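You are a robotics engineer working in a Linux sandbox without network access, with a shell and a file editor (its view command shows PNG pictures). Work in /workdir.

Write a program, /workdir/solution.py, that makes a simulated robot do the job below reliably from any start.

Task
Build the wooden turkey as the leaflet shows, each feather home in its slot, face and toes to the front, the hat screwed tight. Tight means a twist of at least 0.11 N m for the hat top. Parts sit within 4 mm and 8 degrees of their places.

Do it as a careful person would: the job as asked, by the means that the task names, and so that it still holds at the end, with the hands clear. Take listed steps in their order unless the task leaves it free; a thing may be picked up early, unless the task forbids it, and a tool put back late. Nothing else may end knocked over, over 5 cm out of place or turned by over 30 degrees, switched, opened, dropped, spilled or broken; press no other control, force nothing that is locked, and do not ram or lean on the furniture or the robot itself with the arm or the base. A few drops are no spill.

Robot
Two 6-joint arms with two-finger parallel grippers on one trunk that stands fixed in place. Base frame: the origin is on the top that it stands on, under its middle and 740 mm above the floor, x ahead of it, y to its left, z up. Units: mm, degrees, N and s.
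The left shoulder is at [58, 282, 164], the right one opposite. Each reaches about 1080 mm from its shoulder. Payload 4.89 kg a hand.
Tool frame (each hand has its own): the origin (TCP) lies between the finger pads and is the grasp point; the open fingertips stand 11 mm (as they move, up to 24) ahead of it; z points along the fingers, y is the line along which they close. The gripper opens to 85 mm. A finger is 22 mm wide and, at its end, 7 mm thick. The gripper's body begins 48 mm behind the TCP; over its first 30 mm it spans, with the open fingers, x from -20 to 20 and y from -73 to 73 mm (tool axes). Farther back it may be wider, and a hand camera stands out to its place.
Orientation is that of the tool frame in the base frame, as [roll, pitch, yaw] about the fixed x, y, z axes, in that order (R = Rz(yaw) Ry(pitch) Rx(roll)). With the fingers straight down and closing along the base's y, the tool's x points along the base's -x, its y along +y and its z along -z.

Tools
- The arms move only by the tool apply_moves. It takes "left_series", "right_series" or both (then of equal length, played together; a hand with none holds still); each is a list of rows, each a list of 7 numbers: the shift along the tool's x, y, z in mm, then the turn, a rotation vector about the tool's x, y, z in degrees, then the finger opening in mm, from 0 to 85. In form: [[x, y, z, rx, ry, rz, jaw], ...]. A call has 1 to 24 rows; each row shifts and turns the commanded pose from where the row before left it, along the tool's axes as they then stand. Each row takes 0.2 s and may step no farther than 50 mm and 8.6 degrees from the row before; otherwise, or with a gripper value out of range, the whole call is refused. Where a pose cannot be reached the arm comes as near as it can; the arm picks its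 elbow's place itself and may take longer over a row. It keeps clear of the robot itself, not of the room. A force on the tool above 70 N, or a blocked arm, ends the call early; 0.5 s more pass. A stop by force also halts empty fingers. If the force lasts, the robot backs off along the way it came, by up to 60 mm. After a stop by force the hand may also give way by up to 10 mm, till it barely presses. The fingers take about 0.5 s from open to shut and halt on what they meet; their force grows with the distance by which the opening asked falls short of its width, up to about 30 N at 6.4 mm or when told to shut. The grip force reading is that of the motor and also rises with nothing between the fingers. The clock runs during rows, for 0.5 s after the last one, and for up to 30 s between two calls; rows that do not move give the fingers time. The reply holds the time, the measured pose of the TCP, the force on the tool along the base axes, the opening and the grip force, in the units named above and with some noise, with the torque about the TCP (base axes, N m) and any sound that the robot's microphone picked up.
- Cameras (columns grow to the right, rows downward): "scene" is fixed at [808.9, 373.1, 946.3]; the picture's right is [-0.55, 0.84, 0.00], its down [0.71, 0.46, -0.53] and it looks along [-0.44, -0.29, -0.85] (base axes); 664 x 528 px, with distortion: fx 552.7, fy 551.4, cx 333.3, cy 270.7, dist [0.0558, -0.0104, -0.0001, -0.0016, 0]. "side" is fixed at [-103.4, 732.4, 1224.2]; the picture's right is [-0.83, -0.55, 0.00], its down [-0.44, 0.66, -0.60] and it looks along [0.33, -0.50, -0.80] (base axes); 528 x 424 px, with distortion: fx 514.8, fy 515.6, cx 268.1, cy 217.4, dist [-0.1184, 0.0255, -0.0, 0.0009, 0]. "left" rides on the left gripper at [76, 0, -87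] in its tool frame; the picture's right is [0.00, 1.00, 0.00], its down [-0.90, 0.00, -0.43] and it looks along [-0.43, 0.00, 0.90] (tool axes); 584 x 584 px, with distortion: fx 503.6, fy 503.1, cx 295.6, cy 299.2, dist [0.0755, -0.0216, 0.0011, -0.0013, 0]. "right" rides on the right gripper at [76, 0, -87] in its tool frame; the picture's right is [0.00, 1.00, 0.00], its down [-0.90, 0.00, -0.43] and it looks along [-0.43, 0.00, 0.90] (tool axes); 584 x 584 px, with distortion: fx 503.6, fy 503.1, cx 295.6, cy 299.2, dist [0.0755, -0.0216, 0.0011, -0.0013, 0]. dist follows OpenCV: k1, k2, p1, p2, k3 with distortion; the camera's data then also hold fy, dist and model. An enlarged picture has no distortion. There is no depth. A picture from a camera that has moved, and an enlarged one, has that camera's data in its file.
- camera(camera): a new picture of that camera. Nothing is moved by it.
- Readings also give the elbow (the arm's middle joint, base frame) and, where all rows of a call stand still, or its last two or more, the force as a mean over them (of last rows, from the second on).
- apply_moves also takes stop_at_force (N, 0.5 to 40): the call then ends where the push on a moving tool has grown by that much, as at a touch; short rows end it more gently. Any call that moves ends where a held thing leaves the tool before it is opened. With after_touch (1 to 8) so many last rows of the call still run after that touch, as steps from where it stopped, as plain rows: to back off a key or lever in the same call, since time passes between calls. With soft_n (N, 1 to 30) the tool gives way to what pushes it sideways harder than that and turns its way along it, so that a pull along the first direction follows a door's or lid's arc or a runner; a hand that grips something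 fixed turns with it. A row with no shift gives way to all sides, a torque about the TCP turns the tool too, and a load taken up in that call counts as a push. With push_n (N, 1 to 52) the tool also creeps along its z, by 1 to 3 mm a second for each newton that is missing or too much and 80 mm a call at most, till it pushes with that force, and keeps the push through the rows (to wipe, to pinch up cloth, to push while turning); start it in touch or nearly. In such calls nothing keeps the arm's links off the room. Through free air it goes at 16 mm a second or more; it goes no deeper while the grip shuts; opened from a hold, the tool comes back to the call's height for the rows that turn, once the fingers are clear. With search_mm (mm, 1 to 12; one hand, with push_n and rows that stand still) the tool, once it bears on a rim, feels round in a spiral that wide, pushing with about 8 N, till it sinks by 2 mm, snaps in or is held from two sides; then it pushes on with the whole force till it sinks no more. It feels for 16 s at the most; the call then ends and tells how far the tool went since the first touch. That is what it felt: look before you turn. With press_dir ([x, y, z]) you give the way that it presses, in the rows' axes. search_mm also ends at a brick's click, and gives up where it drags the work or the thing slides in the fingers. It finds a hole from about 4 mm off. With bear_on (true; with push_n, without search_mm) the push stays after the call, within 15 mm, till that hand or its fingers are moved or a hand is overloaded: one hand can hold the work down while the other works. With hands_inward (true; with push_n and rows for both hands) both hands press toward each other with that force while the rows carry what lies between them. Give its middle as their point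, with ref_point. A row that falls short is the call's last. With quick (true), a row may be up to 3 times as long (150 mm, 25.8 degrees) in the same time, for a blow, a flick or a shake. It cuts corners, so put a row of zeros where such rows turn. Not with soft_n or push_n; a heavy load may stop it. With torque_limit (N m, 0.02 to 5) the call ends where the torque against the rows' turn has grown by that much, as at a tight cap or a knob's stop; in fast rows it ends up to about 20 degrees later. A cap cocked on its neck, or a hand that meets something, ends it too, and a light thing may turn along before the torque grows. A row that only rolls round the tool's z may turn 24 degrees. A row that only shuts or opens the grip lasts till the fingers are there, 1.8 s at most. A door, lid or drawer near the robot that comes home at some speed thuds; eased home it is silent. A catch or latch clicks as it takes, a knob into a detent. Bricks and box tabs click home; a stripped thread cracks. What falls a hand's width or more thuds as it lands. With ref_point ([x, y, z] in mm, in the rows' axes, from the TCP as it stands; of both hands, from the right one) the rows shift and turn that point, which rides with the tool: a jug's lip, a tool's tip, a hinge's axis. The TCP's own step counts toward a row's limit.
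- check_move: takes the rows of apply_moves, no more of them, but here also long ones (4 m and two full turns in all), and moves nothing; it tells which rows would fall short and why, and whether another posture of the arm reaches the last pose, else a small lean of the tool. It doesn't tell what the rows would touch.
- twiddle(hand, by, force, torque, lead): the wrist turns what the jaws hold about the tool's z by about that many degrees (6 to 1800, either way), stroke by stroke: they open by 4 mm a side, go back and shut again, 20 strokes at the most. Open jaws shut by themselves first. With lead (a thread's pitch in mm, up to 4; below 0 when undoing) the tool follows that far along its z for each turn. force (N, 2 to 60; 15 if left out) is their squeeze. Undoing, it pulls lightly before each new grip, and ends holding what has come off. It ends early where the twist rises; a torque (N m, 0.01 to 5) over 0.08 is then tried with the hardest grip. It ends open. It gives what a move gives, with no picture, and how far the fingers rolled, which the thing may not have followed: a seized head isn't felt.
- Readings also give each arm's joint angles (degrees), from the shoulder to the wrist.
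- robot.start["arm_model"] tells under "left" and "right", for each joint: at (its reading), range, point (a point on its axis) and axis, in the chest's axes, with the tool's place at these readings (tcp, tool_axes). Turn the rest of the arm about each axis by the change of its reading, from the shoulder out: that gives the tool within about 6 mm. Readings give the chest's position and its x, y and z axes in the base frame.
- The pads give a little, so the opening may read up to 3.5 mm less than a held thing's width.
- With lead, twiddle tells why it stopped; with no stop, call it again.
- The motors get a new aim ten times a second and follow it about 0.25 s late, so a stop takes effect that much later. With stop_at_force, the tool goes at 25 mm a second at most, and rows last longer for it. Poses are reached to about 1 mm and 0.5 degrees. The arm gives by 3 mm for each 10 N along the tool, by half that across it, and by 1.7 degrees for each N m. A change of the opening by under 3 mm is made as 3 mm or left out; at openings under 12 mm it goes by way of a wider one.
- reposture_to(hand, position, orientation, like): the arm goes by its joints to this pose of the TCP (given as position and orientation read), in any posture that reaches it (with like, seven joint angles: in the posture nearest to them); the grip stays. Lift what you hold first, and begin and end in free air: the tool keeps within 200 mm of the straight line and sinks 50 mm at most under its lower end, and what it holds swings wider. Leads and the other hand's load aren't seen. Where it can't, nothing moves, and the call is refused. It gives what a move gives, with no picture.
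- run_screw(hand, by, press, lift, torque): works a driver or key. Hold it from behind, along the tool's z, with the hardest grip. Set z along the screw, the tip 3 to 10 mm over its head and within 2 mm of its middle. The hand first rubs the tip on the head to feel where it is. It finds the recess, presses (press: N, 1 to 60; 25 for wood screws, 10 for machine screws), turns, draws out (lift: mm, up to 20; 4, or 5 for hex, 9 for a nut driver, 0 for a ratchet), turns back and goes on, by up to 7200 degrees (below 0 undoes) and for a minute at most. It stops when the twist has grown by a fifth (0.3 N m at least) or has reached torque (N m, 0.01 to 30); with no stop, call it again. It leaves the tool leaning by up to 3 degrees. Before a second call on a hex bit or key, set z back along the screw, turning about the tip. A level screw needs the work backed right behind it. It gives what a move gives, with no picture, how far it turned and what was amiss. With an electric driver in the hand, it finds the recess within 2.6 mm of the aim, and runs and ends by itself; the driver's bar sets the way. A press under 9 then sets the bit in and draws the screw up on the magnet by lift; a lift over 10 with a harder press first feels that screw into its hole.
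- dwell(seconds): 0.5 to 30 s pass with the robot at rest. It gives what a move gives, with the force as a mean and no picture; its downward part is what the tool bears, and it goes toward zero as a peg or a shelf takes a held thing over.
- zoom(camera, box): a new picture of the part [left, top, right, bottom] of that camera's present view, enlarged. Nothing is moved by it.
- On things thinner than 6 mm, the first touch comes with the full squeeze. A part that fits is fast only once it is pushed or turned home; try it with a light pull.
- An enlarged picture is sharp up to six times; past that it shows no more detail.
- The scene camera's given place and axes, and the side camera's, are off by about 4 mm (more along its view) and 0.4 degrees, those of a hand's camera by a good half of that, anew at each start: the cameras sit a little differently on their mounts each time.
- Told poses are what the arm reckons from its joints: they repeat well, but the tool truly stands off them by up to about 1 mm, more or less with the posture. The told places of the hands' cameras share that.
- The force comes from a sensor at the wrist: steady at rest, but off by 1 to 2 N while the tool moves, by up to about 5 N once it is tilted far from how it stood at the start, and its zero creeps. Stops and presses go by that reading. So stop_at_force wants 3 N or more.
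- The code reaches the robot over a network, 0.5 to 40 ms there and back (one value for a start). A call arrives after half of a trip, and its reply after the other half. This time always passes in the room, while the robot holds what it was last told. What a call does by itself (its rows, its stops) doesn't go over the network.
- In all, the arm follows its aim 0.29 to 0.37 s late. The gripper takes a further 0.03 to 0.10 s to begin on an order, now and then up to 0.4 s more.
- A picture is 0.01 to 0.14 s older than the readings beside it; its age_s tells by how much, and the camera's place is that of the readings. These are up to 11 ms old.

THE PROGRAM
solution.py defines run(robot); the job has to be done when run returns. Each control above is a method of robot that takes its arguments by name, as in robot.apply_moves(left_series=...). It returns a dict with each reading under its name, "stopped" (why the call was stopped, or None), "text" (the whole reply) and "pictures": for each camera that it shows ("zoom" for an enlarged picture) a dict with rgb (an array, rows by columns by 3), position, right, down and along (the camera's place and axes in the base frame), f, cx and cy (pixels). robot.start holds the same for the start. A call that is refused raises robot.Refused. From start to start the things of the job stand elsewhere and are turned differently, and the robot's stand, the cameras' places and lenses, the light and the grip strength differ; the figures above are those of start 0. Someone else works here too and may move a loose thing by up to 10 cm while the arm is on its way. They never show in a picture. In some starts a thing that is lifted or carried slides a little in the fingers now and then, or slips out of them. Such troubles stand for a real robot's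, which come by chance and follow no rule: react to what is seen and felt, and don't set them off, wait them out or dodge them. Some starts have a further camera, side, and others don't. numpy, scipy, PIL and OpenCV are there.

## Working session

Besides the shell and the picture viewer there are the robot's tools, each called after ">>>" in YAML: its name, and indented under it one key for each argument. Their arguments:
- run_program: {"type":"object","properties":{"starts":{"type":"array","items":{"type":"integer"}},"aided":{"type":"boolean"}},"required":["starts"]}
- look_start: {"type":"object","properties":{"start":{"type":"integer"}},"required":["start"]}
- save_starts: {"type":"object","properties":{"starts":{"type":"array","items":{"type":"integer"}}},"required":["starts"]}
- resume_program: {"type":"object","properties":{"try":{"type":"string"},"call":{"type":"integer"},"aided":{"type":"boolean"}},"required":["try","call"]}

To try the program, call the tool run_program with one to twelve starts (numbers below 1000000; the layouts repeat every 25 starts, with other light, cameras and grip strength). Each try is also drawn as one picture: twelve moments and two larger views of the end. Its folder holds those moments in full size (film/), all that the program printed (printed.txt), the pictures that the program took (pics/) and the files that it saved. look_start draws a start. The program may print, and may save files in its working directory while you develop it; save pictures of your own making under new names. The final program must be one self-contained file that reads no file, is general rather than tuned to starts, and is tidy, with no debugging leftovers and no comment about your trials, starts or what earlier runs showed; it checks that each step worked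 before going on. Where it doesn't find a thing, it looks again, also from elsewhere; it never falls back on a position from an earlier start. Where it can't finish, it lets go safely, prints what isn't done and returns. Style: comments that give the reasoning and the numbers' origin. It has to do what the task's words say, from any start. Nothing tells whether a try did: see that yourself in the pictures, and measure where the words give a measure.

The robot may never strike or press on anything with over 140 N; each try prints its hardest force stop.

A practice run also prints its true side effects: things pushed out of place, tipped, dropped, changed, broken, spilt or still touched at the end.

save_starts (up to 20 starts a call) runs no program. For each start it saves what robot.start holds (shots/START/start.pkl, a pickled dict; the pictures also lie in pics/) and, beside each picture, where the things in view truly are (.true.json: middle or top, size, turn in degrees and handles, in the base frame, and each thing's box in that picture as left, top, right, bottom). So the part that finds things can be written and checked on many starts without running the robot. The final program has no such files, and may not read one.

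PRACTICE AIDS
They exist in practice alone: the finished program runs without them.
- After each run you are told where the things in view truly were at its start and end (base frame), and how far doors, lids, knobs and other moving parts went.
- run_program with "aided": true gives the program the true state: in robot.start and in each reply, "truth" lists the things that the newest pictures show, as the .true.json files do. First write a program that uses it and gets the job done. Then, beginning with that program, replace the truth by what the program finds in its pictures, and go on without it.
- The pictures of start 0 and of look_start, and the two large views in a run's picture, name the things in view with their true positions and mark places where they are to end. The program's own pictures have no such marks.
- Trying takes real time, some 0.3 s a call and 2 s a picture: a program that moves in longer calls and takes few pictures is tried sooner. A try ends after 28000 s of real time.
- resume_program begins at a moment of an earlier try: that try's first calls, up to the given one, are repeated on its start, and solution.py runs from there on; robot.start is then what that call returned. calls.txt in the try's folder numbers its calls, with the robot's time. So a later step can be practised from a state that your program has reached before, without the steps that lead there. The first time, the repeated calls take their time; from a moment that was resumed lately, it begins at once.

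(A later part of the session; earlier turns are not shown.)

```bash
cd /workdir && cat src/h_rig.py src/i_scene.py src/g_clear.py
```

```text
# ---------------------------------------------------------------- the robot

ROW_SHIFT, ROW_TURN = 46.0, 8.2  # a little under what one row may step
TOUCH = 5.0  # N; above the force reading's error in motion, and too little to shift the stand
PUSH = 8.0  # N; enough for the friction in a seat; the stand slides from about 11 N sideways
OPEN = 85


class Setback(Exception):
    """A step went wrong; the job may still be done by looking again and trying anew."""


class Arm:
    def __init__(self, hand, reply):
        self.hand = hand
        self.read(reply)
        self.jaw = OPEN  # the commanded opening
        view = View.of(reply["pictures"][hand])
        self.mount = inv(self.pose) @ view.pose  # its camera in the tool frame, as told
        self.f, self.centre, self.size = view.f, view.centre, view.size.min()
        self.lens = np.eye(4)  # from the camera's told pose to its true one
        self.white = np.log(np.full(3, 170.0))  # the table's colour as that camera saw it last
        self.load = None  # the thing in the fingers
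        self.load_width = 0.0
        self.tries = 0  # how often it has tried to put in its load
        self.misses = []  # the poses at which it has failed to take hold since it last did
        self.unsure = False  # the load may not sit in the fingers as it was last measured
        self.way_out = None  # in a tight place: the direction out of it, and a pose that is clear

    def read(self, reply):
        self.pose = shift(*reply[f"{self.hand}_position"])
        self.pose[:3, :3] = Rotation.from_euler("xyz", reply[f"{self.hand}_orientation"], degrees=True).as_matrix()
        self.joints = np.delete(reply[f"{self.hand}_joint angles"], 2)
        self.width = reply[f"{self.hand}_grip_width"]
        self.force = np.array(reply[f"{self.hand}_contact_force"])
        self.twist = -np.dot(reply[f"{self.hand}_torque"], self.pose[:3, 2])  # against a roll about z

    @property
    def balls(self):
        return robot_balls(self.hand, self.joints)[0][0]

    @property
    def opening(self):
        return int(np.clip(round(self.width), 0, OPEN))


def straight(a, b, row_shift=ROW_SHIFT, row_turn=ROW_TURN):
    """The poses of the rows on the straight way from a to b."""
    step = step_between(a, b)
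    count = math.ceil(max(np.linalg.norm(step[:3]) / row_shift, np.linalg.norm(step[3:]) / row_turn, 1))
    return [a @ stepped(step * (row + 1) / count) for row in range(count)]


def by_joints(hand, a, b):
    """The poses of the rows that turn all joints evenly from posture a to posture b."""
    fine = forward(hand, np.linspace(a, b, 200))[1]
    moves = np.linalg.norm(np.diff(fine[:, :3, 3], axis=0), axis=1) / ROW_SHIFT
    turns = np.degrees(np.diff(fine[:, :3, :3], axis=0).reshape(-1, 9))
    done = np.r_[0, np.cumsum(np.maximum(moves, np.linalg.norm(turns, axis=1) / math.sqrt(2) / ROW_TURN) + 1e-6)]
    shares = np.interp(np.linspace(0, done[-1], math.ceil(done[-1]) + 1), done, np.linspace(0, 1, 200))
    return list(forward(hand, a + np.outer(shares[1:], b - a))[1])


class Rig:
    """The robot's controls, in terms of poses and views."""

    def __init__(self, robot):
        self.robot = robot
        self.arms = {hand: Arm(hand, robot.start) for hand in HANDS}

    def call(self, control, **arguments):
        try:
            reply = getattr(self.robot, control)(**arguments)
        except self.robot.Refused as refusal:
            raise Setback(f"{control} was refused: {refusal}") from None
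        if "left_position" in reply:
            for arm in self.arms.values():
                arm.read(reply)
        return reply

    def follow(self, arm, poses, **options):
        """Moves through the poses, one row each. Returns why it stopped early, or None.

        The rows are reckoned from the measured pose, so each call also makes up for the last one's error."""
        rows = [[*map(float, step_between(a, b)), float(arm.jaw)] for a, b in zip([arm.pose, *poses], poses)]
        for first in range(0, len(rows), 24):
            reply = self.call("apply_moves", **{f"{arm.hand}_series": rows[first:first + 24]}, **options)
            if reply["stopped"]:
                return reply["stopped"]
        return None

    def move(self, arm, poses):
        """Moves through free air, and makes sure that the hand got there."""
        stopped = self.follow(arm, [*poses, poses[-1]])
        distance, angle = gap(poses[-1], arm.pose)
        if stopped or distance > 15 or angle > 5:
            raise Setback(f"the {arm.hand} arm did not get through: {stopped or 'it fell short'}")

    def glide(self, arm, pose, row_shift=20.0):
        self.move(arm, straight(arm.pose, pose, row_shift, 5.0))

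    def feel(self, arm, pose, force=TOUCH, start=None):
        """Goes straight toward a pose, from start if given, till it touches something. Returns how far short it ends."""
        poses = straight(arm.pose, pose, 5.0, 2.0) if start is None else [start, *straight(start, pose, 5.0, 2.0)]
        self.follow(arm, poses, stop_at_force=force)
        return gap(arm.pose, pose)[0]

    def press(self, arm, poses, out, **options):
        """Moves through the poses while it presses against the direction out."""
        self.follow(arm, poses, push_n=PUSH, press_dir=[float(value) for value in -out @ arm.pose[:3, :3]], **options)

    def set_jaw(self, arm, opening):
        arm.jaw = int(np.clip(opening, 0, OPEN))
        self.follow(arm, [arm.pose])

    def twiddle(self, arm, by, torque, lead):
        self.call("twiddle", hand=arm.hand, by=by, torque=torque, lead=lead)
        arm.jaw = arm.opening

    def holds_twist(self, arm, torque):
        """Grips what is between the open fingers, and tells whether it bears that twist at rest."""
        opening = arm.jaw
        self.set_jaw(arm, 0)
        self.follow(arm, [arm.pose] * 2)
        before = arm.twist
        # A tight hat takes up about 0.1 N m for each degree.
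        for _ in range(5):
            self.follow(arm, [arm.pose @ turn(z=1.0)] * 3)
            if arm.twist - before > torque:
                break
        holds = arm.twist - before > torque
        self.set_jaw(arm, opening)
        return holds

    def calibrate(self, arm, views):
        """Finds where the hand's camera truly sits from its views of the open pads, and corrects these views."""
        # In the mean of the views only the fingers stay sharp.
        still = [View(np.mean([view.rgb for view in views], 0), arm.f, arm.centre, arm.mount)]
        pads = pads_shape(OPEN)
        # The pads' long edges fit at any depth, so several are tried.
        fit = best_of(fit_pose(pads, slide_onto_edges(pads, shift(z=depth), still, (), 6, shift(), [0]), still,
                               [3, 3, 3, 0.03, 0.03, 0.3], reach=1.5, finest=0.1, frame=arm.mount)
                      for depth in range(-12, 13, 2))
        arm.lens = inv(arm.mount) @ inv(fit.pose) @ arm.mount
        for view in views:
            view.pose = view.pose @ arm.lens

    def look(self, arm, points=None, masked=True):
        """A view from the hand: the whole picture, or an enlarged one that holds the points."""
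        if points is None:
            view = View.of(self.call("camera", camera=arm.hand)["pictures"][arm.hand])
        else:
            local = apply(inv(arm.pose @ arm.mount @ arm.lens), points)
            pixels = arm.f * local[:, :2] / np.maximum(local[:, 2:], 20) + arm.centre
            # A sixth of the picture is as sharp as it gets.
            size = int(np.clip(np.ptp(pixels, axis=0).max() + 24, 98, arm.size))
            corner = np.clip((pixels.min(0) + pixels.max(0) - size) / 2, 0, arm.size - size).astype(int)
            box = [*map(int, corner), *map(int, corner + size)]
            view = View.of(self.call("zoom", camera=arm.hand, box=box)["pictures"]["zoom"])
        view.pose = view.pose @ arm.lens
        if masked:
            idle = self.arms[other(arm.hand)]
            balls = [MAST, *PEDESTALS.values(), arm_balls(idle.hand, idle.joints)[0][0], hand_balls(idle.pose[None])[0],
                     arm_balls(arm.hand, arm.joints)[0][0, :WRIST_BALL + 5]]
            fingers = gripper_solids(arm.opening)[:FINGER_SOLIDS]
            view.note_robot(np.vstack(balls), [apply(arm.pose, solid) for solid in fingers])
        if points is None:
            view.note_white(arm.white)
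            arm.white = view.white
        view.white = arm.white
        return view


# ---------------------------------------------------------------- where things are

FOUND = 0.2  # a search's least score, edges times colours
FOUND_FALLEN = 0.24  # with more poses to choose from, a wrong one scores higher
SURE = 0.33  # from this score on, no second look is needed
STEADY = 0.42  # a thing that has slid along one of its sides may score nearly this at its old place
GONE = 0.1  # under this score, a thing is not where it was
NUDGE = 130.0  # someone may move a thing by 100 mm


@dataclass(eq=False)
class Thing:
    kind: Kind
    local: np.ndarray = None  # its pose in its carrier's frame; None while it is lost
    carrier: object = None  # a rack, the stand or an arm; None stands for the table
    built: str = None  # the name of its seat, once it sits in the turkey
    missing: bool = False  # it is not where it was last seen, or has not been seen yet
    fallen: bool = False  # it may lie in any way

    @property
    def pose(self):
        return self.local if self.carrier is None else self.carrier.pose @ self.local

    @property
    def base(self):
        """The thing on the table that it moves with."""
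        return self.carrier.base if isinstance(self.carrier, Thing) else self

    @property
    def middle(self):
        return apply(self.pose, self.kind.shape.middle)

    @property
    def corners(self):
        return apply(self.pose, np.vstack(self.kind.shape.corners))

    @property
    def out(self):
        """The way in which it can be lifted."""
        return self.pose[:3, 2] if self.carrier else Z

    def put(self, pose, carrier=None):
        self.carrier, self.missing = carrier, False
        self.local = pose if carrier is None else inv(carrier.pose) @ pose


class Scene:
    """The things on the table, as last seen."""

    def __init__(self):
        self.stand, self.cards = Thing(STAND), [Thing(COLOUR_CARD), Thing(LEAFLET)]
        self.racks = [Thing(LONG_RACK), Thing(SHORT_RACK)]
        self.parts = {kind: Thing(kind) for kind in (FEET, BODY, WINGS, HEAD, BRIM, HAT, COLLAR)}
        self.feathers = [Thing(kind, shift(*place, RACK_FLOOR), rack) for rack in self.racks
                         for kind, place in zip(FAN[rack.kind], RACK_PLACES[rack.kind])]
        # Large things come first: once found, they keep their colours from being taken for small ones.
        self.loose = [self.stand, *self.racks, *self.cards, *self.parts.values()]
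        self.things = self.loose + self.feathers
        self.votes = {}  # for each feather, how much it has looked like each colour
        self.region = TABLE
        self.dice = np.random.default_rng(0)
        for thing in self.loose:
            thing.missing = True

    def known(self, but=()):
        return [thing for thing in self.things if thing.base.local is not None and thing not in but]

    def obstacles(self, but=()):
        return [(thing.kind.bulk or thing.kind.shape, thing.pose) for thing in self.known(but)]

    def screens(self, but=()):
        return [(thing.kind.shape, thing.pose) for thing in self.known(but)]

    def room_at(self, points, but):
        """How far points near the table lie from the things on it and from the robot's feet."""
        return np.min([shape.distance(apply(inv(pose), points)) for shape, pose in self.obstacles(but)]
                      + [off_robot(points)], 0)

    def riders(self, thing):
        return [rider for rider in self.things if rider.carrier is thing]

    def whole(self, thing):
        """The shape of a thing with all that it carries."""
        solids = [apply(rider.local, solid) for rider in self.riders(thing) for solid in rider.kind.shape.corners]
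        return Shape(thing.kind.shape.corners + solids, thing.kind.shape.marks, 4.0) if solids else thing.kind.shape

    def search(self, thing, views, region, rests=(np.eye(4),), most=4):
        region = np.clip(region, *self.region)
        but = [thing, *self.riders(thing)]
        screens = self.screens(but) + [(card.kind.bulk, card.pose) for card in self.known(but) if card in self.cards]
        return search(thing.kind, self.whole(thing), views, masks_of(views, screens), screens, region, rests, most)

    def search_fallen(self, thing, views, region):
        """The likeliest pose of a thing that may lie in any way, on the table or on other things."""
        kind, screens, region = thing.kind, self.screens([thing]), np.clip(region, *self.region + [[25], [-25]])
        alike = [(card.kind.bulk, card.pose) for card in self.known() if card in self.cards]
        alike += [(other.kind.shape, other.pose) for other in self.known([thing])
                  if likeness(np.float32(COLOURS[other.kind.colour]), kind.colour) > 0.2]
        masks = masks_of(views, alike, screens)

        def polished(pose, doubt, odds):
            fit = fit_pose(kind.shape, pose, views, doubt, screens, 3.0, frame=shift(*apply(pose, kind.shape.middle)))
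            fit = self.scored(thing, fit, views)
            return replace(fit, match=odds * fit.match)

        fits = [Fit(None, 0.0, 0.0)]
        # The racks and the stand's base are both about 23 mm high.
        for rest, (height, odds) in product(kind.rests, ((0, 1.0), (23, 0.85))):
            pose = search(kind, kind.shape, views, masks, screens, region, [shift(z=height) @ rest], 3).pose
            if pose is not None and (height == 0 or self.room_at(pose[None, :3, 3] * [1, 1, 0] + 10 * Z, [thing]) < 10):
                fits.append(polished(pose, [3, 3, 3, 0.1, 0.1, 5], odds))
        if kind.leans:
            fits += [polished(pose, [4, 4, 4, 10, 10, 10], 0.85)
                     for pose in tumbled_poses(kind, views, masks, region, screens, self.dice)]
        return best_of(fits)

    def scored(self, thing, fit, views):
        """The fit with a match that takes in the colours; shade from the hand makes these the weaker sign."""
        screens, total, count = self.screens([thing]), 0.0, 0.15
        for view, (colour, points) in product(views, thing.kind.patches):
            places = apply(fit.pose, points)
            seen = view.sees(places, screens)
            total += np.mean(likeness(view.tints(view.project(places)[0]), colour) * seen)
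            count += seen.mean()
        return replace(fit, match=fit.match * fit.count / (fit.count + 15) * math.sqrt(total / count))

    def refit(self, thing, pose, views):
        """Fits a thing on the table at about that pose."""
        shape, screens = thing.kind.shape, self.screens([thing])
        pose = settled(shape, pose)
        fit = fit_on_table(shape, pose, views, screens, 3.0)
        if fit.match < 0.6:
            slid = slide_onto_edges(shape, pose, views, screens, 12.0)
            fit = best_of([fit, fit_on_table(shape, slid, views, screens, 3.0)])
        if thing.kind.period == 1 and pose[2, 2] > 0.99:  # a round thing shows no turn
            fit.pose[:3, :3] = thing.pose[:3, :3]
        return self.scored(thing, fit, views)

    def follow(self, thing, views):
        """Updates a thing on the table, also if it has been moved. Tells whether the views show it."""
        fit = self.refit(thing, thing.pose, views)
        if fit.match < STEADY:
            moved = self.search(thing, views, thing.middle[:2] + [[-NUDGE], [NUDGE]], [rest_of(thing.pose)])
            moved = self.refit(thing, moved.pose, views) if moved.match > FOUND else moved
            fit = moved if moved.match > 1.15 * fit.match else fit
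        if fit.match > FOUND:
            thing.put(settled(thing.kind.shape, fit.pose))
        return fit.match > FOUND

    def shows_well(self, thing, view):
        """Whether most of a thing lies open to the view, and at least 40 pixels wide."""
        return (view.sees(apply(thing.pose, thing.kind.patches[0][1]), self.screens([thing])).mean() > 0.7
                and view.f * thing.kind.shape.radius > 20 * view.project(thing.middle)[1])

    def strays(self, view, but):
        """The things on the table that the view should show plainly, and does not."""
        return [thing for thing in self.known([*but, *self.cards])
                if thing.carrier is None and not thing.missing and self.shows_well(thing, view)
                and self.refit(thing, thing.pose, [view]).match < GONE]

    def in_seat(self, thing, starts, views):
        """The best fit of a thing that sits in a hole or on the post, at one of the poses starts."""
        screens = self.screens([thing])
        fits = [fit_pose(thing.kind.shape, start, views, [0.7, 0.7, 3, 1.5, 1.5, 4], screens) for start in starts]
        return best_of(self.scored(thing, fit, views) for fit in fits)

    def sort_feathers(self, rack, views):
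        """Shares out the colours that a rack holds among its feathers, by how these have looked."""
        feathers = self.riders(rack)
        if not feathers:
            return
        kinds = [feather.kind for feather in feathers]
        for feather in feathers:
            points = apply(feather.pose, feather.kind.patches[0][1])
            votes = self.votes.setdefault(feather, dict.fromkeys(COLOURS, 0.0))
            for view in views:
                pixels, depths = view.project(points)
                weight = view.sees(points, self.screens([feather])) * view.f / depths
                for colour in votes:
                    votes[colour] += likeness(view.tints(pixels), colour) @ weight
        table = np.array([[self.votes[feather][kind.colour] for kind in kinds] for feather in feathers])
        for row, column in zip(*linear_sum_assignment(table / (table.sum(1, keepdims=True) + 1), maximize=True)):
            feathers[row].kind = kinds[column]


def rest_of(pose):
    """How a thing lies, without its place on the table."""
    return shift(-pose[0, 3], -pose[1, 3]) @ pose


def settled(shape, pose):
    """The pose without the little lean and lift that a fit leaves; a thing that lies on another keeps it."""
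    if apply(pose, np.vstack(shape.corners))[:, 2].min() > 6:
        return pose
    if pose[2, 2] > 0.999:
        pose = on_table(*pose[:2, 3], yaw_of(pose))
    return shift(z=-apply(pose, np.vstack(shape.corners))[:, 2].min()) @ pose


# ---------------------------------------------------------------- keeping clear

FAR = 30.0  # distances are not reckoned beyond this
ON_THE_WAY = (16.0, 6.0)  # kept free between places, as the arm lags; the less only where it must be
AT_WORK = 1.5  # kept free on the slow, straight way to a grip or a seat
LEVERS = np.radians([750, 750, 550, 350, 350, 150])  # mm of the hand for a degree of each joint
# Beyond the table's far edge stand chairs, whose backs come as near as x = 750 and as high as z = 285.
CHAIRS = (Shape([block((740, 1200), (-900, 900), (-50, 290))], pitch=500.0), np.eye(4))
# An idle arm stands upright with its hand high, turned to wherever it is out of the way.
PARKED = [np.array([heading, lean, 50.0 - lean, 90.0, 90.0, 0.0])
          for lean in (-5.0, -25.0) for heading in (0, -25, 25, -50, 50, -75, 75, -100, 100)]
SHOULDER_SWEEP = np.vstack([arm_balls(hand, [[heading, 0, 90, 90, 90, 0] for heading in range(-100, 101, 5)])[0][:, 4]
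                            for hand in HANDS])


def robot_balls(hand, joints):
    """Balls round an arm and its hand, as wide as the robot keeps off itself, and the tool's poses."""
    balls, tools = arm_balls(hand, joints)
    return np.concatenate([balls + PADDING, hand_balls(tools)], 1), tools


def ball_gap(a, b):
    """The least distance between two sets of balls, for each posture."""
    squares = (np.sum(a[..., :3] ** 2, -1)[..., None] + np.sum(b[..., :3] ** 2, -1)[..., None, :]
               - 2 * a[..., :3] @ b[..., :3].swapaxes(-1, -2))
    return (np.sqrt(abs(squares)) - a[..., 3, None] - b[..., None, :, 3]).min((-1, -2))


@lru_cache(None)
def shape_lumps(shape):
    return lumped(surface_points(shape.corners, 8.0))


class Room:
    """All that one arm has to keep clear of: things as (shape, pose), and the robot itself."""

    def __init__(self, hand, obstacles, idle_joints=None):
        self.hand = hand
        self.shapes, poses = zip(CHAIRS, *obstacles)
        self.backs = np.array([inv(pose) for pose in poses])
        self.lows, self.highs = (np.array([getattr(shape, end) for shape in self.shapes])[:, None]
                                 for end in ("low", "high"))
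        self.fixed = np.vstack([MAST, PEDESTALS[other(hand)]])
        if idle_joints is not None:
            self.fixed = np.vstack([self.fixed, robot_balls(other(hand), idle_joints)[0][0]])

    def slack(self, joints, lumps, load=NO_LUMPS):
        """For each posture, the least distance to anything.

        lumps are the gripper's surface and load the held thing's, both in the tool frame."""
        balls, tools = robot_balls(self.hand, joints)
        lumps = np.vstack([load, lumps])
        middles = lumps.mean(1)
        bounds = with_radii(placed(tools, middles), np.linalg.norm(lumps - middles[:, None], axis=2).max(1))
        balls = np.concatenate([balls, bounds[:, :len(load)]], 1)
        own = [ball_gap(balls, self.fixed), ball_gap(balls[:, WRIST_BALL - 5:], PEDESTALS[self.hand]),
               ball_gap(balls[:, WRIST_BALL + 5:], balls[:, :ELBOW_BALL]),
               ball_gap(balls[:, HAND_BALL:], balls[:, ELBOW_BALL:WRIST_BALL])]
        links = balls[:, :HAND_BALL] - PADDING + BULGE
        lowest = (tools[:, 2, :3] @ lumps.reshape(-1, 3).T).min(1) + tools[:, 2, 3]
        # The fingertips may come right down to the table.
        slack = np.min([lowest + AT_WORK, (links[..., 2] - links[..., 3]).min(1), np.min(own, 0) - SELF_MARGIN], 0)
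        slack = np.minimum(slack, np.minimum(4 * (wrist_ahead(joints) - LEAST_AHEAD), FAR))
        # Only what comes near a thing's bounding box is looked at closely.
        bounds = np.concatenate([bounds, links], 1)
        local = placed(self.backs, bounds[..., :3].reshape(-1, 3))
        boxed = np.linalg.norm(local - np.clip(local, self.lows, self.highs), axis=2) - bounds[..., 3].ravel()
        boxed = boxed.reshape(-1, *bounds.shape[:2])
        for index in np.argsort(boxed.min((1, 2))):
            shape, back = self.shapes[index], self.backs[index]
            posture, ball = np.nonzero(boxed[index] < slack[:, None])
            if len(ball):
                near = bounds[posture, ball]
                distance = shape.distance(apply(back, near[:, :3])) - near[:, 3]
                fine = (ball < len(lumps)) & (distance < slack[posture])
                poses = back @ tools[posture[fine]]
                points = lumps[ball[fine]] @ poses[:, :3, :3].swapaxes(1, 2) + poses[:, None, :3, 3]
                distance[fine] = shape.distance(points).min(1)
                np.minimum.at(slack, posture, distance)
        return slack


def travel(change):
    """Roughly how far the hand goes for a change of the joints."""
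    return np.linalg.norm(change * LEVERS, axis=-1)


def route(room, start, goal, lumps, load, margin, spreads):
    """Postures from start to goal with ways between them that are free by the margin, or None.

    It is the shortest way over a set of way points, which grows by random ones for each of the spreads
    (degrees); only the legs of the way that is shortest so far are checked."""
    ends = np.array([start, goal])
    at_ends = room.slack(ends, lumps, load)
    if at_ends[1] < 0:
        return None

    def is_free(postures):
        # Near an end that lies in a tight place, the margin grows from what it is there.
        need = (at_ends - 1 + (margin / 50) ** 2 * travel(postures[:, None] - ends)).min(1)
        return room.slack(postures, lumps, load) >= np.minimum(need, margin)

    def leg_is_free(a, b):
        postures = np.linspace(a, b, 2 + int(travel(b - a) / 14))
        return all(is_free(postures[first::4]).all() for first in (2, 0, 1, 3) if first < len(postures))

    tools = forward(room.hand, ends)[1]
    fresh = [inverse(room.hand, shift(z=up) @ tool) for tool in tools for up in (50, 110, 200, 320)]
    fresh += [inverse(room.hand, tool @ shift(z=-back)) for tool in tools for back in (60, 140)]
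    fresh = [posture for posture in fresh if posture is not None]
    nodes, known, dice = ends, {}, np.random.default_rng(0)
    for spread in spreads:
        fresh += [np.r_[a[0], b[1:]] for a in ends for b in (*ends, PARKED[0], (a + PARKED[0]) / 2)]
        fresh += list(start + np.outer(dice.uniform(-0.1, 1.1, 30), goal - start)
                      + dice.normal([0, -0.6, -0.4, 0, 0, 0], 1, (30, 6)) * spread)
        fresh = np.unique(np.clip(fresh, JOINT_LOW, JOINT_HIGH), axis=0)
        nodes, fresh = np.vstack([nodes, fresh[is_free(fresh)]]), []
        costs = travel(nodes[:, None] - nodes) + 60  # each halt costs some time
        for (a, b), free in known.items():
            costs[a, b] = costs[a, b] if free else 0
        for _ in range(120):
            before = dijkstra(costs, indices=1, return_predecessors=True)[1]
            way = [0]
            while before[way[-1]] >= 0:
                way.append(before[way[-1]])
            if way == [0]:
                break
            for a, b in zip(way, way[1:]):
                if (a, b) not in known:
                    known[a, b] = known[b, a] = leg_is_free(nodes[a], nodes[b])
                if not known[a, b]:
                    costs[a, b] = costs[b, a] = 0
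                    break
            else:
                return nodes[way]
    return None
```

```bash
cd /workdir && cat src/d_things.py; cat drop.py devlog.py lg.sh; cat y6.py
```

```text
# ---------------------------------------------------------------- the kit
# All sizes were measured in enlarged pictures of the parts.

BASE_TOP, HUB_RADIUS, POST_Y, SHOULDER_TOP, STUD_TOP = 20.0, 70.0, -43.0, 142.0, 163.0
BACK_ROW, FRONT_ROW = 63.0, 27.0
QUILL, SLOT_DEPTH = 31.0, 22.0
RACK_TOP, RACK_FLOOR = 25.0, 7.0
HOLE = 10.8  # the square holes; the post is 10 mm wide
STAND_RIM = [(x, y, BASE_TOP / 2) for x, y in ((-110, -90), (110, -90), (110, 90), (-110, 90), (-110, -90))]


def slot_pose(row, angle):
    """A slot's mouth in the stand's frame (x across, y to the back); its z points out of it."""
    return shift(0, row, BASE_TOP) @ turn(y=angle) @ shift(z=HUB_RADIUS)


def stand_shape():
    base = np.vstack([block((-110, 110), (-90, 90), (1.5, BASE_TOP - 1.5)),
                      block((-108.5, 108.5), (-88.5, 88.5), (0, BASE_TOP))])
    arc = [slot_pose(0, angle)[[0, 2], 3] for angle in range(-90, 91, 5)]
    post = block((-5, 5), (POST_Y - 5, POST_Y + 5), (BASE_TOP, SHOULDER_TOP))
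    stud = lathed([(2.9, SHOULDER_TOP), (2.9, STUD_TOP - 1), (1.9, STUD_TOP)], 12) + [0, POST_Y, 0]
    slots = [opening(slot_pose(row, angle) @ shift(z=-0.1), 10.4, 8.4)
             for row, last in ((BACK_ROW, 54), (FRONT_ROW, 45)) for angle in range(-last, last + 1, 18)]
    return Shape([base, slab(arc, 1, (13, 77)), post, stud], slots, pitch=3.0)


def feather_shape(length, width):
    """Its origin is the quill's tip, z runs up the feather and y through it."""
    blade = [(5 + (width / 2 - 5) * wide if wide > 0 else 2, QUILL + (length - QUILL) * up)
             for up, wide in ((0.16, 0.32), (0.4, 0.71), (0.55, 0.91), (0.71, 1), (0.81, 0.96),
                              (0.9, 0.68), (0.97, 0.27), (1, 0))]
    quill = [(3.5, 0), (5, 1.5), (5, QUILL)]
    return Shape([slab(mirrored(half), 1, (-4, 4)) for half in (blade + quill[2:], quill)])


def rack_shape(length, places):
    holes = [opening(shift(x, y, RACK_TOP), 11, 9) for x, y in places]
    return Shape([block((-length / 2, length / 2), (-52, 52), (0, RACK_TOP))], holes, pitch=3.0)


def square_holes(height, under=0.0):
    return [opening(shift(z=height), HOLE, HOLE), opening(shift(z=under) @ turn(x=180), HOLE, HOLE)]


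# The parts for the post have their origin on the hole's axis in their lowest face, and
# their front toward -y, as they sit on the stand.

def feet_shape():
    pieces = [mirrored([(20, 16), (27, -12), (27.3, -16)])]
    for side in (-1, 1):
        pieces += [[(side * x, y) for x, y in piece] for piece in (
            [(12, -16), (27.3, -16), (28.3, -28), (10.5, -29)], [(23, -28), (28.3, -28), (28.8, -36.5)],
            [(16, -28.7), (23, -28.3), (20, -42.5)], [(10.5, -29), (16, -28.7), (9.2, -39.5)])]
    return Shape([slab(piece, 2, (0, 10)) for piece in pieces], square_holes(10), pitch=1.5)


def wings_shape():
    outline = mirrored([(14, 48), (24, 36), (27, 20), (20, 0)])
    plates = [slab(outline, 0, (side * 31, side * 39)) for side in (-1, 1)]
    return Shape([block((-31, 31), (-14, 14), (40, 48))] + plates, square_holes(48, 40))


def head_shape():
    beak = apply(shift(0, -18, 17) @ turn(x=90), lathed([(5.7, 0), (0.6, 15)], 8))
    eyes = [apply(shift(side * 7.7, -18, 26) @ turn(x=90), lathed([(4.4, -0.5), (4.4, 1.5), (2.5, 3.3)], 8))
            for side in (-1, 1)]
    return Shape([lathed(barrel(21, 12, 36)), beak] + eyes, square_holes(36), pitch=1.5)


def on_card(spots):
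    """Points of a card's print (to the right of its middle, up from its foot); it leans by 30."""
    return np.array([(up / 2, -right, 2 + 0.866 * up) for right, up in spots])


def card_shape(width, height):
    face = on_card([(right, up) for right in (-width / 2, width / 2) for up in (0, height)])
    return Shape([np.vstack([face, face + [2, 0, -1]])], pitch=6.0)


# Colours are logarithms relative to the grey table top: brightness, red over green and green
# over blue. They are means over many pictures, in which the table stands for white.
COLOURS = {
    "oak": (-0.68, 0.40, 0.54), "pine": (-0.50, 0.23, 0.37), "brown": (-0.79, 0.29, 0.20),
    "dark brown": (-0.90, 0.18, 0.11), "black": (-1.08, 0.01, -0.02), "white": (0.08, 0.03, 0.03),
    "table": (0, 0, 0), "hole": (-1.2, 0.03, 0.05), "beak": (-0.45, 0.16, 0.62), "feet": (-0.54, 0.65, 0.65),
    "paper": (0.12, 0.02, 0.03), "printed oak": (-1.0, 0.37, 0.31), "printed pine": (-0.25, 0.19, 0.22),
    "red": (-0.65, 0.90, 0.08), "orange": (-0.41, 0.62, 0.58), "yellow": (-0.30, 0.20, 1.03),
    "green": (-0.62, -0.42, 0.48), "purple": (-0.55, 0.35, -0.53), "cream": (0.08, 0.05, 0.12),
    "blue": (-0.57, -0.28, -0.47)}


@dataclass(eq=False)
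class Kind:
    """What a thing looks like."""
    name: str
    shape: Shape
    patches: list  # (colour, points that show it); the first one leads the search
    blob: tuple  # radii of a disc that this colour fills and of a ring that it leaves free
    period: int = 360  # it looks the same again after this turn about its z
    bulk: Shape = None  # the room that it takes, where that differs from its shape
    falls: tuple = (np.eye(4),)  # the turns in which it may come to lie on the table

    @property
    def rests(self):
        corners = np.vstack(self.shape.corners)
        return [shift(z=-apply(fall, corners)[:, 2].min()) @ fall for fall in self.falls]

    @property
    def colour(self):
        return self.patches[0][0]

    @property
    def leans(self):
        """A flat thing may also come to lie aslant, with one end on another thing."""
        return np.min(self.shape.high - self.shape.low) <= 10


def plain_kind(name, shape, colour, blob, period=360, extra=()):
    return Kind(name, shape, [(colour, shape.inner_points())] + list(extra), blob, period)


def card_kind(name, width, height, patches, blob):
    shape = card_shape(width, height)
    margin = [(side * (width / 2 - 5), up) for side in (-1, 1) for up in range(15, height, 30)]
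    foot = block((0, 0.62 * height), (-width / 2, width / 2), (0, 3))  # under its struts
    return Kind(name, shape, [(colour, on_card(spots)) for colour, spots in patches + [("paper", margin)]],
                blob, bulk=Shape([np.vstack([shape.corners[0], foot])], pitch=50.0))


LONG_PLACES = [(x, -32) for x in (-84, -28, 28, 84)] + [(x, 32) for x in (-56, 0, 56)]
SHORT_PLACES = [(x, -32) for x in (-60, -12, 36)] + [(x, 32) for x in (-36, 12, 60)]
LONG_SHAPE, SHORT_SHAPE = feather_shape(135, 36), feather_shape(88, 28)

STAND = plain_kind("stand", stand_shape(), "oak", (75, 150))
LONG_RACK = plain_kind("long rack", rack_shape(212, LONG_PLACES), "pine", (50, 120))
SHORT_RACK = plain_kind("short rack", rack_shape(164, SHORT_PLACES), "pine", (50, 100), 180)
LEAFLET = card_kind("leaflet", 420, 305, [
    ("printed oak", [(right, up) for right in (126, 138, 172, 182) for up in (23, 35, 46)]),
    ("printed oak", [(-180, 203), (-150, 197), (-125, 207), (-140, 228), (20, 26), (60, 20), (80, 30)]),
    ("printed pine", [(-185, 105), (-120, 110), (-130, 122), (-90, 105), (20, 105)])], (16, 50))
COLOUR_CARD = card_kind("colour card", 300, 225, [
    ("oak", [(-45, 18), (45, 18), (0, 15), (0, 35), (0, 62), (-30, 48), (30, 48)]),
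    ("red", [(-110, 98), (110, 98), (-97, 88), (97, 88)]), ("green", [(0, 145), (0, 165)]),
    ("yellow", [(-44, 152), (44, 152)]), ("blue", [(-15, 115), (15, 115)])], (20, 75))

FEET = plain_kind("feet", feet_shape(), "feet", (20, 42))
BODY = plain_kind("body", Shape([lathed(barrel(29, 18, 56))], square_holes(56)), "brown", (23, 40), 90)
WINGS = plain_kind("wings", wings_shape(), "dark brown", (22, 55), 180)
COLLAR = Kind("collar", Shape([lathed([(14.4, 0), (16, 2), (16, 12), (14.4, 14)])], square_holes(14), 1.5),
              [("hole", ring(2, 14, 4)), ("white", ring(11, 14, 12))], (4, 11), 90)
HEAD = plain_kind("head", head_shape(), "brown", (16, 31),
                  extra=[("beak", np.array([(0, -24, 17), (0, -27, 17)]))])
BRIM = plain_kind("brim", Shape([lathed([(26, 0), (26, 8)])], [(ring(4.3, 8, 12), Z), (ring(4.3, 0, 12), -Z)]),
                  "black", (22, 33), 1)
HAT = Kind("hat", Shape([lathed([(16, 0), (16, 9.7), (13.6, 26.8), (12.6, 27.8)])], pitch=1.5),
           [("black", lathed([(9, 16), (9, 24), (3, 22)], 8))], (11, 25), 1)
ON_SIDE, ON_HEAD = turn(x=90), turn(x=180)
BODY.falls += (ON_SIDE,)
COLLAR.falls += (ON_SIDE,)
WINGS.falls += ON_HEAD, turn(y=90), turn(x=101), turn(x=130)  # the last two: on the plates' rims
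HEAD.falls += ON_HEAD, *(ON_SIDE @ turn(z=roll) for roll in range(50, 311, 37))  # it rolls till its beak touches
HAT.falls += ON_HEAD, ON_SIDE
RACK_PLACES = {LONG_RACK: LONG_PLACES, SHORT_RACK: SHORT_PLACES}


def fan(size, shape, colours):
    # A feather has some 3 mm of play at its top, so the gripper may brush it.
    core = Shape([solid * [0.85, 0.1, 0.965] for solid in shape.corners], pitch=50.0)
    kinds = {colour: Kind(f"{size} {colour} feather", shape, [(colour, shape.inner_points())], (11, 42), 180,
                          core, (np.eye(4), ON_SIDE)) for colour in colours}
    return [kinds[colour] for colour in colours]


# Each rack's feathers from one end of their row to the other, as the colour card shows them.
FAN = {LONG_RACK: fan("long", LONG_SHAPE, ("red", "orange", "yellow", "green", "yellow", "orange", "red")),
       SHORT_RACK: fan("short", SHORT_SHAPE, ("purple", "cream", "blue", "blue", "cream", "purple"))}
FEATHERS = FAN[LONG_RACK] + FAN[SHORT_RACK]

# dev: lets things drop now and then
_pick=Builder.pick
def pick(self,plan):
    _pick(self,plan); a=plan.arm; r=G.setdefault('dice',np.random.default_rng(int(abs(self.scene.stand.pose[0,3]*100)))); done=G.setdefault('dropped',set())
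    if plan.thing in done or r.random()>DROP_P: return
    done.add(plan.thing)
    for k in range(20):
        d=turn(z=r.uniform(0,360))[:3,0]*r.uniform(10,28); up=r.uniform(0,30)
        poses=[shift(*(d*k+[0,0,up*min(k,1)]))@a.pose for k in range(1,5)]; q=postures_for(a.hand,poses)
        if q is not None and self.has_room(a,q).all(): break
    rows=[[*map(float,step_between(p0,p1)),0. if k<2 else 85.] for k,(p0,p1) in enumerate(zip([a.pose]+poses,poses))]
    self.rig.call('apply_moves',**{a.hand+'_series':rows}); self.rig.set_jaw(a,0)
    raise Setback('DEV DROP of the '+plan.thing.kind.name)
Builder.pick=pick
DROP_P=0.25


# ======== dev logging
import pickle,time as _time,traceback,sys
np.set_printoptions(precision=1,suppress=True,linewidth=200)
G={'n':0,'calls':0,'t':0,'B':None,'cpu':_time.process_time(),'f':open('log.txt','w'),'base':0}
def log(*a): print(f"[{G['calls']} {G['t']:.0f}s]",*a,file=G['f'],flush=True)
_print=print
def print(*a,**k):
    if 'file' not in k: log('SAY',*a); a=(f"[{G['calls']}]",)+a
    _print(*a,**k)
_call=Rig.call
def call(self,control,**kw):
    r=_call(self,control,**kw); G['calls']+=1; G['t']=r.get('time',G['t']); G['last']=r
    if 'left_position' in r:
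        ex=[l for l in r['text'].split('\n') if l.strip() and not l.startswith(('left_','right_','chest','time','head','truth')) and 'joints allow' not in l and not l.startswith(('hardest press','stops so far'))]
        ex=[l.replace('the force on the tool changed by as much as was asked','TOUCH').replace('; the commanded pose is now the measured one','')[:300] for l in ex]
        if ex and control not in('camera','zoom') and not(len(ex)==1 and 'TOUCH' in ex[0]): log('  !',control,' | '.join(ex))
    if r.get('truth'): G['truth']=r['truth']
    return r
Rig.call=call
def state(B):
    T=B.scene.things
    ref=lambda c: None if c is None else c.hand if isinstance(c,Arm) else T.index(c)
    return dict(things=[(t.kind.name,t.local,ref(t.carrier),t.built,t.missing) for t in T],fallen=[t.fallen for t in T],region=B.scene.region,surveys=B.surveys,
      votes={T.index(k):v for k,v in B.scene.votes.items()},
      arms={a.hand:dict(pose=a.pose,joints=a.joints,width=a.width,jaw=a.jaw,lens=a.lens,mount=a.mount,white=a.white,load=ref(a.load),load_width=a.load_width,tries=a.tries,unsure=a.unsure,way_out=a.way_out) for a in B.arms})
def restore(B,s):
    T=B.scene.things; K={t.kind.name:t.kind for t in T}
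    ref=lambda c: None if c is None else B.rig.arms[c] if isinstance(c,str) else T[c]
    for t,(n,l,c,b,m) in zip(T,s['things']): t.kind,t.local,t.carrier,t.built,t.missing=K[n],l,ref(c),b,m
    for t,f in zip(T,s.get('fallen',())): t.fallen=f
    B.scene.region,B.surveys=s['region'],s['surveys']; B.scene.votes={T[k]:v for k,v in s['votes'].items()}
    for a in B.arms:
        a.__dict__.update({k:v for k,v in s['arms'][a.hand].items() if k not in('pose','joints','width','aim','camera')}); a.load=ref(a.load)
        if 'whites' in s: a.white=s['whites'][a.hand]
_look=Rig.look
def look(self,arm,points=None,masked=True):
    v=_look(self,arm,points,masked); v.n=G['calls']; B=G['B']
    d=dict(rgb=cv2.imencode('.jpg',v.rgb,[1,96])[1],f=v.f,centre=v.centre,pose=v.pose,white=v.white,depth=cv2.imencode('.png',np.clip(v.depth,0,65535).astype(np.uint16))[1],hand=arm.hand,tool=arm.pose,width=arm.width,zoom=points is not None,
           things=[(t.kind.name,t.pose,'arm' if isinstance(t.carrier,Arm) else t.carrier and t.carrier.kind.name,t.built) for t in B.scene.known()],truth=G.get('truth'),state=state(B))
    pickle.dump(d,open(f'view{v.n:04d}.pkl','wb')); return v
Rig.look=look
def wrap(cls,name,show):
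    f=getattr(cls,name)
    def g(self,*a,**k):
        pre=show(self,a,None,True)
        r=f(self,*a,**k); s=show(self,a,r,pre)
        if s: log(s)
        return r
    setattr(cls,name,g)
def P3(T): return f"({T[0,3]:.0f},{T[1,3]:.0f},{T[2,3]:.0f};{yaw_of(T):.0f}"+(f" up{T[2,2]:.2f})" if T[2,2]<.99 else ")")
wrap(Scene,'search',lambda s,a,r,p: None if p is True else f" search {a[0].kind.name} {r.match:.2f} {P3(r.pose) if r.pose is not None else ''} views {len(a[1])}")
_scored=Scene.scored
def scored(self,thing,fit,views):
    r=_scored(self,thing,fit,views); G['score']=f'{fit.match:.2f} n{fit.count:.0f} s{r.match:.2f}'; return r
Scene.scored=scored
_fit_pose=fit_pose
def fit_pose(shape,pose,views,doubt,screens=(),reach=4.0,finest=0.25,frame=None):
    r=_fit_pose(shape,pose,views,doubt,screens,reach,finest,frame)
    c=sys._getframe(1); c=c.f_back if c.f_code.co_name=='<genexpr>' else c
    if c.f_code.co_name in('sight','show') and (frame is not None or c.f_code.co_name=='show' or gap(pose,r.pose)[0]>1.5):
        F=pose if frame is None else frame
        log(f"  {c.f_code.co_name} {'thing' if frame is not None else 'other'} {r.match:.2f} n{r.count:.0f}",step_between(F,r.pose@inv(pose)@F),f'tip {gap(pose,r.pose)[0]:.1f}')
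    return r
wrap(Scene,'follow',lambda s,a,r,p: a[0].pose if p is True else f"  follow {a[0].kind.name} {r} {G['score']} {step_between(p,a[0].pose)[[0,1,5]]}")
wrap(Scene,'in_seat',lambda s,a,r,p: None if p is True else f"  in seat {a[0].kind.name} {r.match:.2f} n{r.count:.0f} {step_between(a[1][0],r.pose)}")
wrap(Builder,'show',lambda s,a,r,p: a[0].load.local if p is True else f"  SHOWN {step_between(np.eye(4),a[0].load.local@inv(p))}")
wrap(Builder,'sink',lambda s,a,r,p: None if p is True else f"  sink {a[1].name} to {a[2]:.0f}: {r:.1f}")
wrap(Builder,'look_for',lambda s,a,r,p: log('LOOK FOR',a[0].kind.name) if p is True else f"  looked: missing {a[0].missing} {P3(a[0].pose) if a[0].base.local is not None else ''}")
wrap(Rig,'feel',lambda s,a,r,p: None if p is True else f"  feel short {r:.1f} F {a[0].force}")
wrap(Rig,'holds_twist',lambda s,a,r,p: None if p is True else f"  holds twist {r}")
wrap(Rig,'set_jaw',lambda s,a,r,p: a[0].twist if p is True else f"  jaw {a[1]:.0f} -> {a[0].width} twist before {p:.2f}")
wrap(Worker,'way',lambda s,a,r,p: _time.process_time() if p is True else (f"  way {a[0].hand} {None if r is None else len(r)} {_time.process_time()-p:.1f}s" if r is None or len(r)>3 else None))
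_reach=Builder.reach
def reach(self,plan):
    log('PICK',plan.thing.kind.name,plan.arm.hand,P3(plan.thing.pose),f"for {plan.seat and plan.seat.name} grip cost {plan.grip.cost:.1f} w {plan.grip.width} open {plan.opening} cpu {_time.process_time()-G['cpu']:.0f}"); return _reach(self,plan)
Builder.reach=reach
_advance=Builder.advance
def advance(self,whim):
    pickle.dump(state(self),open(f"state{G['calls']:04d}.pkl",'wb')); return _advance(self,whim)
Builder.advance=advance
_init=Builder.__init__
def init(self,robot):
    if 'RESUME' in globals():
        rs=[robot.camera(camera=h) for h in HANDS]; robot.start={**(robot.start if 'left_position' in robot.start else robot.dwell(seconds=0.5)),'pictures':{**rs[0]['pictures'],**rs[1]['pictures']}}
    _init(self,robot); G['B']=self
    if 'RESUME' in globals():
        restore(self,pickle.loads(RESUME[1])); G['calls']=RESUME[0]
Builder.__init__=init
wrap(Rig,'calibrate',lambda s,a,r,p: None if p is True else f" lens {a[0].hand} {step_between(np.eye(4),a[0].lens)}")
wrap(Scene,'search_fallen',lambda s,a,r,p: None if p is True else f" FALLEN {a[0].kind.name} {r.match:.2f} {P3(r.pose) if r.pose is not None else ''} views {len(a[1])}")
wrap(Builder,'slide',lambda s,a,r,p: a[0].thing.pose if p is True else f"  SLID wanted {step_between(p,a[0].seat.at(0))[[0,1,5]]} got {step_between(p,a[0].thing.pose)[[0,1,5]]}")
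#!/bin/bash
# lg.sh RUN[_startS] [from] [to]: the log between two calls
r=$1; case $r in *_*) d=$(printf %03d ${r%_*})_start${r#*_};; *) d=$(printf %03d $r)_*;; esac
awk -v a=${2:-0} -v b=${3:-99999} '{n=substr($1,2)+0} n>=a && n<=b' /workdir/runs/$d/log.txt | cut -c1-${W:-200}
from why import *
import sys
r,n,name=sys.argv[1:4]
st=sorted(int(f[-8:-4]) for f in glob.glob(RUN(r)+'/state*.pkl')); vs=[k for k in nums(r) if k>=int(n)][0]
B=builder(r,LV(r,vs).d['state']); th=[t for t in B.scene.things if t.carrier is None and name in t.kind.name][0]; print(th.pose[:3,3],th.pose[:3,2])
pl=Planner(B.scene,B.arms); seat=[s for s in B.open_seats()[0] if s.kind is th.kind][0]
gs=[g for g in grips_on(th) if abs((th.pose@g.tool)[2,3])<60]
ok=[]
for g in gs:
    o=[h for h in HANDS if postures_for(h,way_to_grip(th,g)[::10]) is not None and pl.opening_for(h,th,g)]
    hole=pl.stops_for(th)[0][0]; P=hole.at(hole.entry+STAND_OFF)@g.tool
    sight=math.degrees(math.acos(unit(apply(inv(P)@hole.at(hole.entry),np.zeros(3))-CAMERA_AT)@turn(y=-CAMERA_LEAN)[:3,2]))
    if o and g.width>10 and P[2,2]<-.15:
        n=[sum(postures_at(h,s,g.tool) is not None for st in pl.stops_for(th) for s in st) for h in o]
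        k=[sum(postures_at(h,s,g.tool) is not None and bool(pl.release_height(h,th,g.tool,g.width,s)) for st in pl.stops_for(th) for s in st) for h in o]
        print(o,f'cost {g.cost:.1f} toolz {P[2,2]:.2f} toolx {P[2,0]:.2f} sight {sight:.0f}',n,k)
print([[bool(pl.best([Thing(th.kind,s.pose,s.carrier)],seat.turns(),POOR)) for s in st] for st in pl.stops_for(th)])
```

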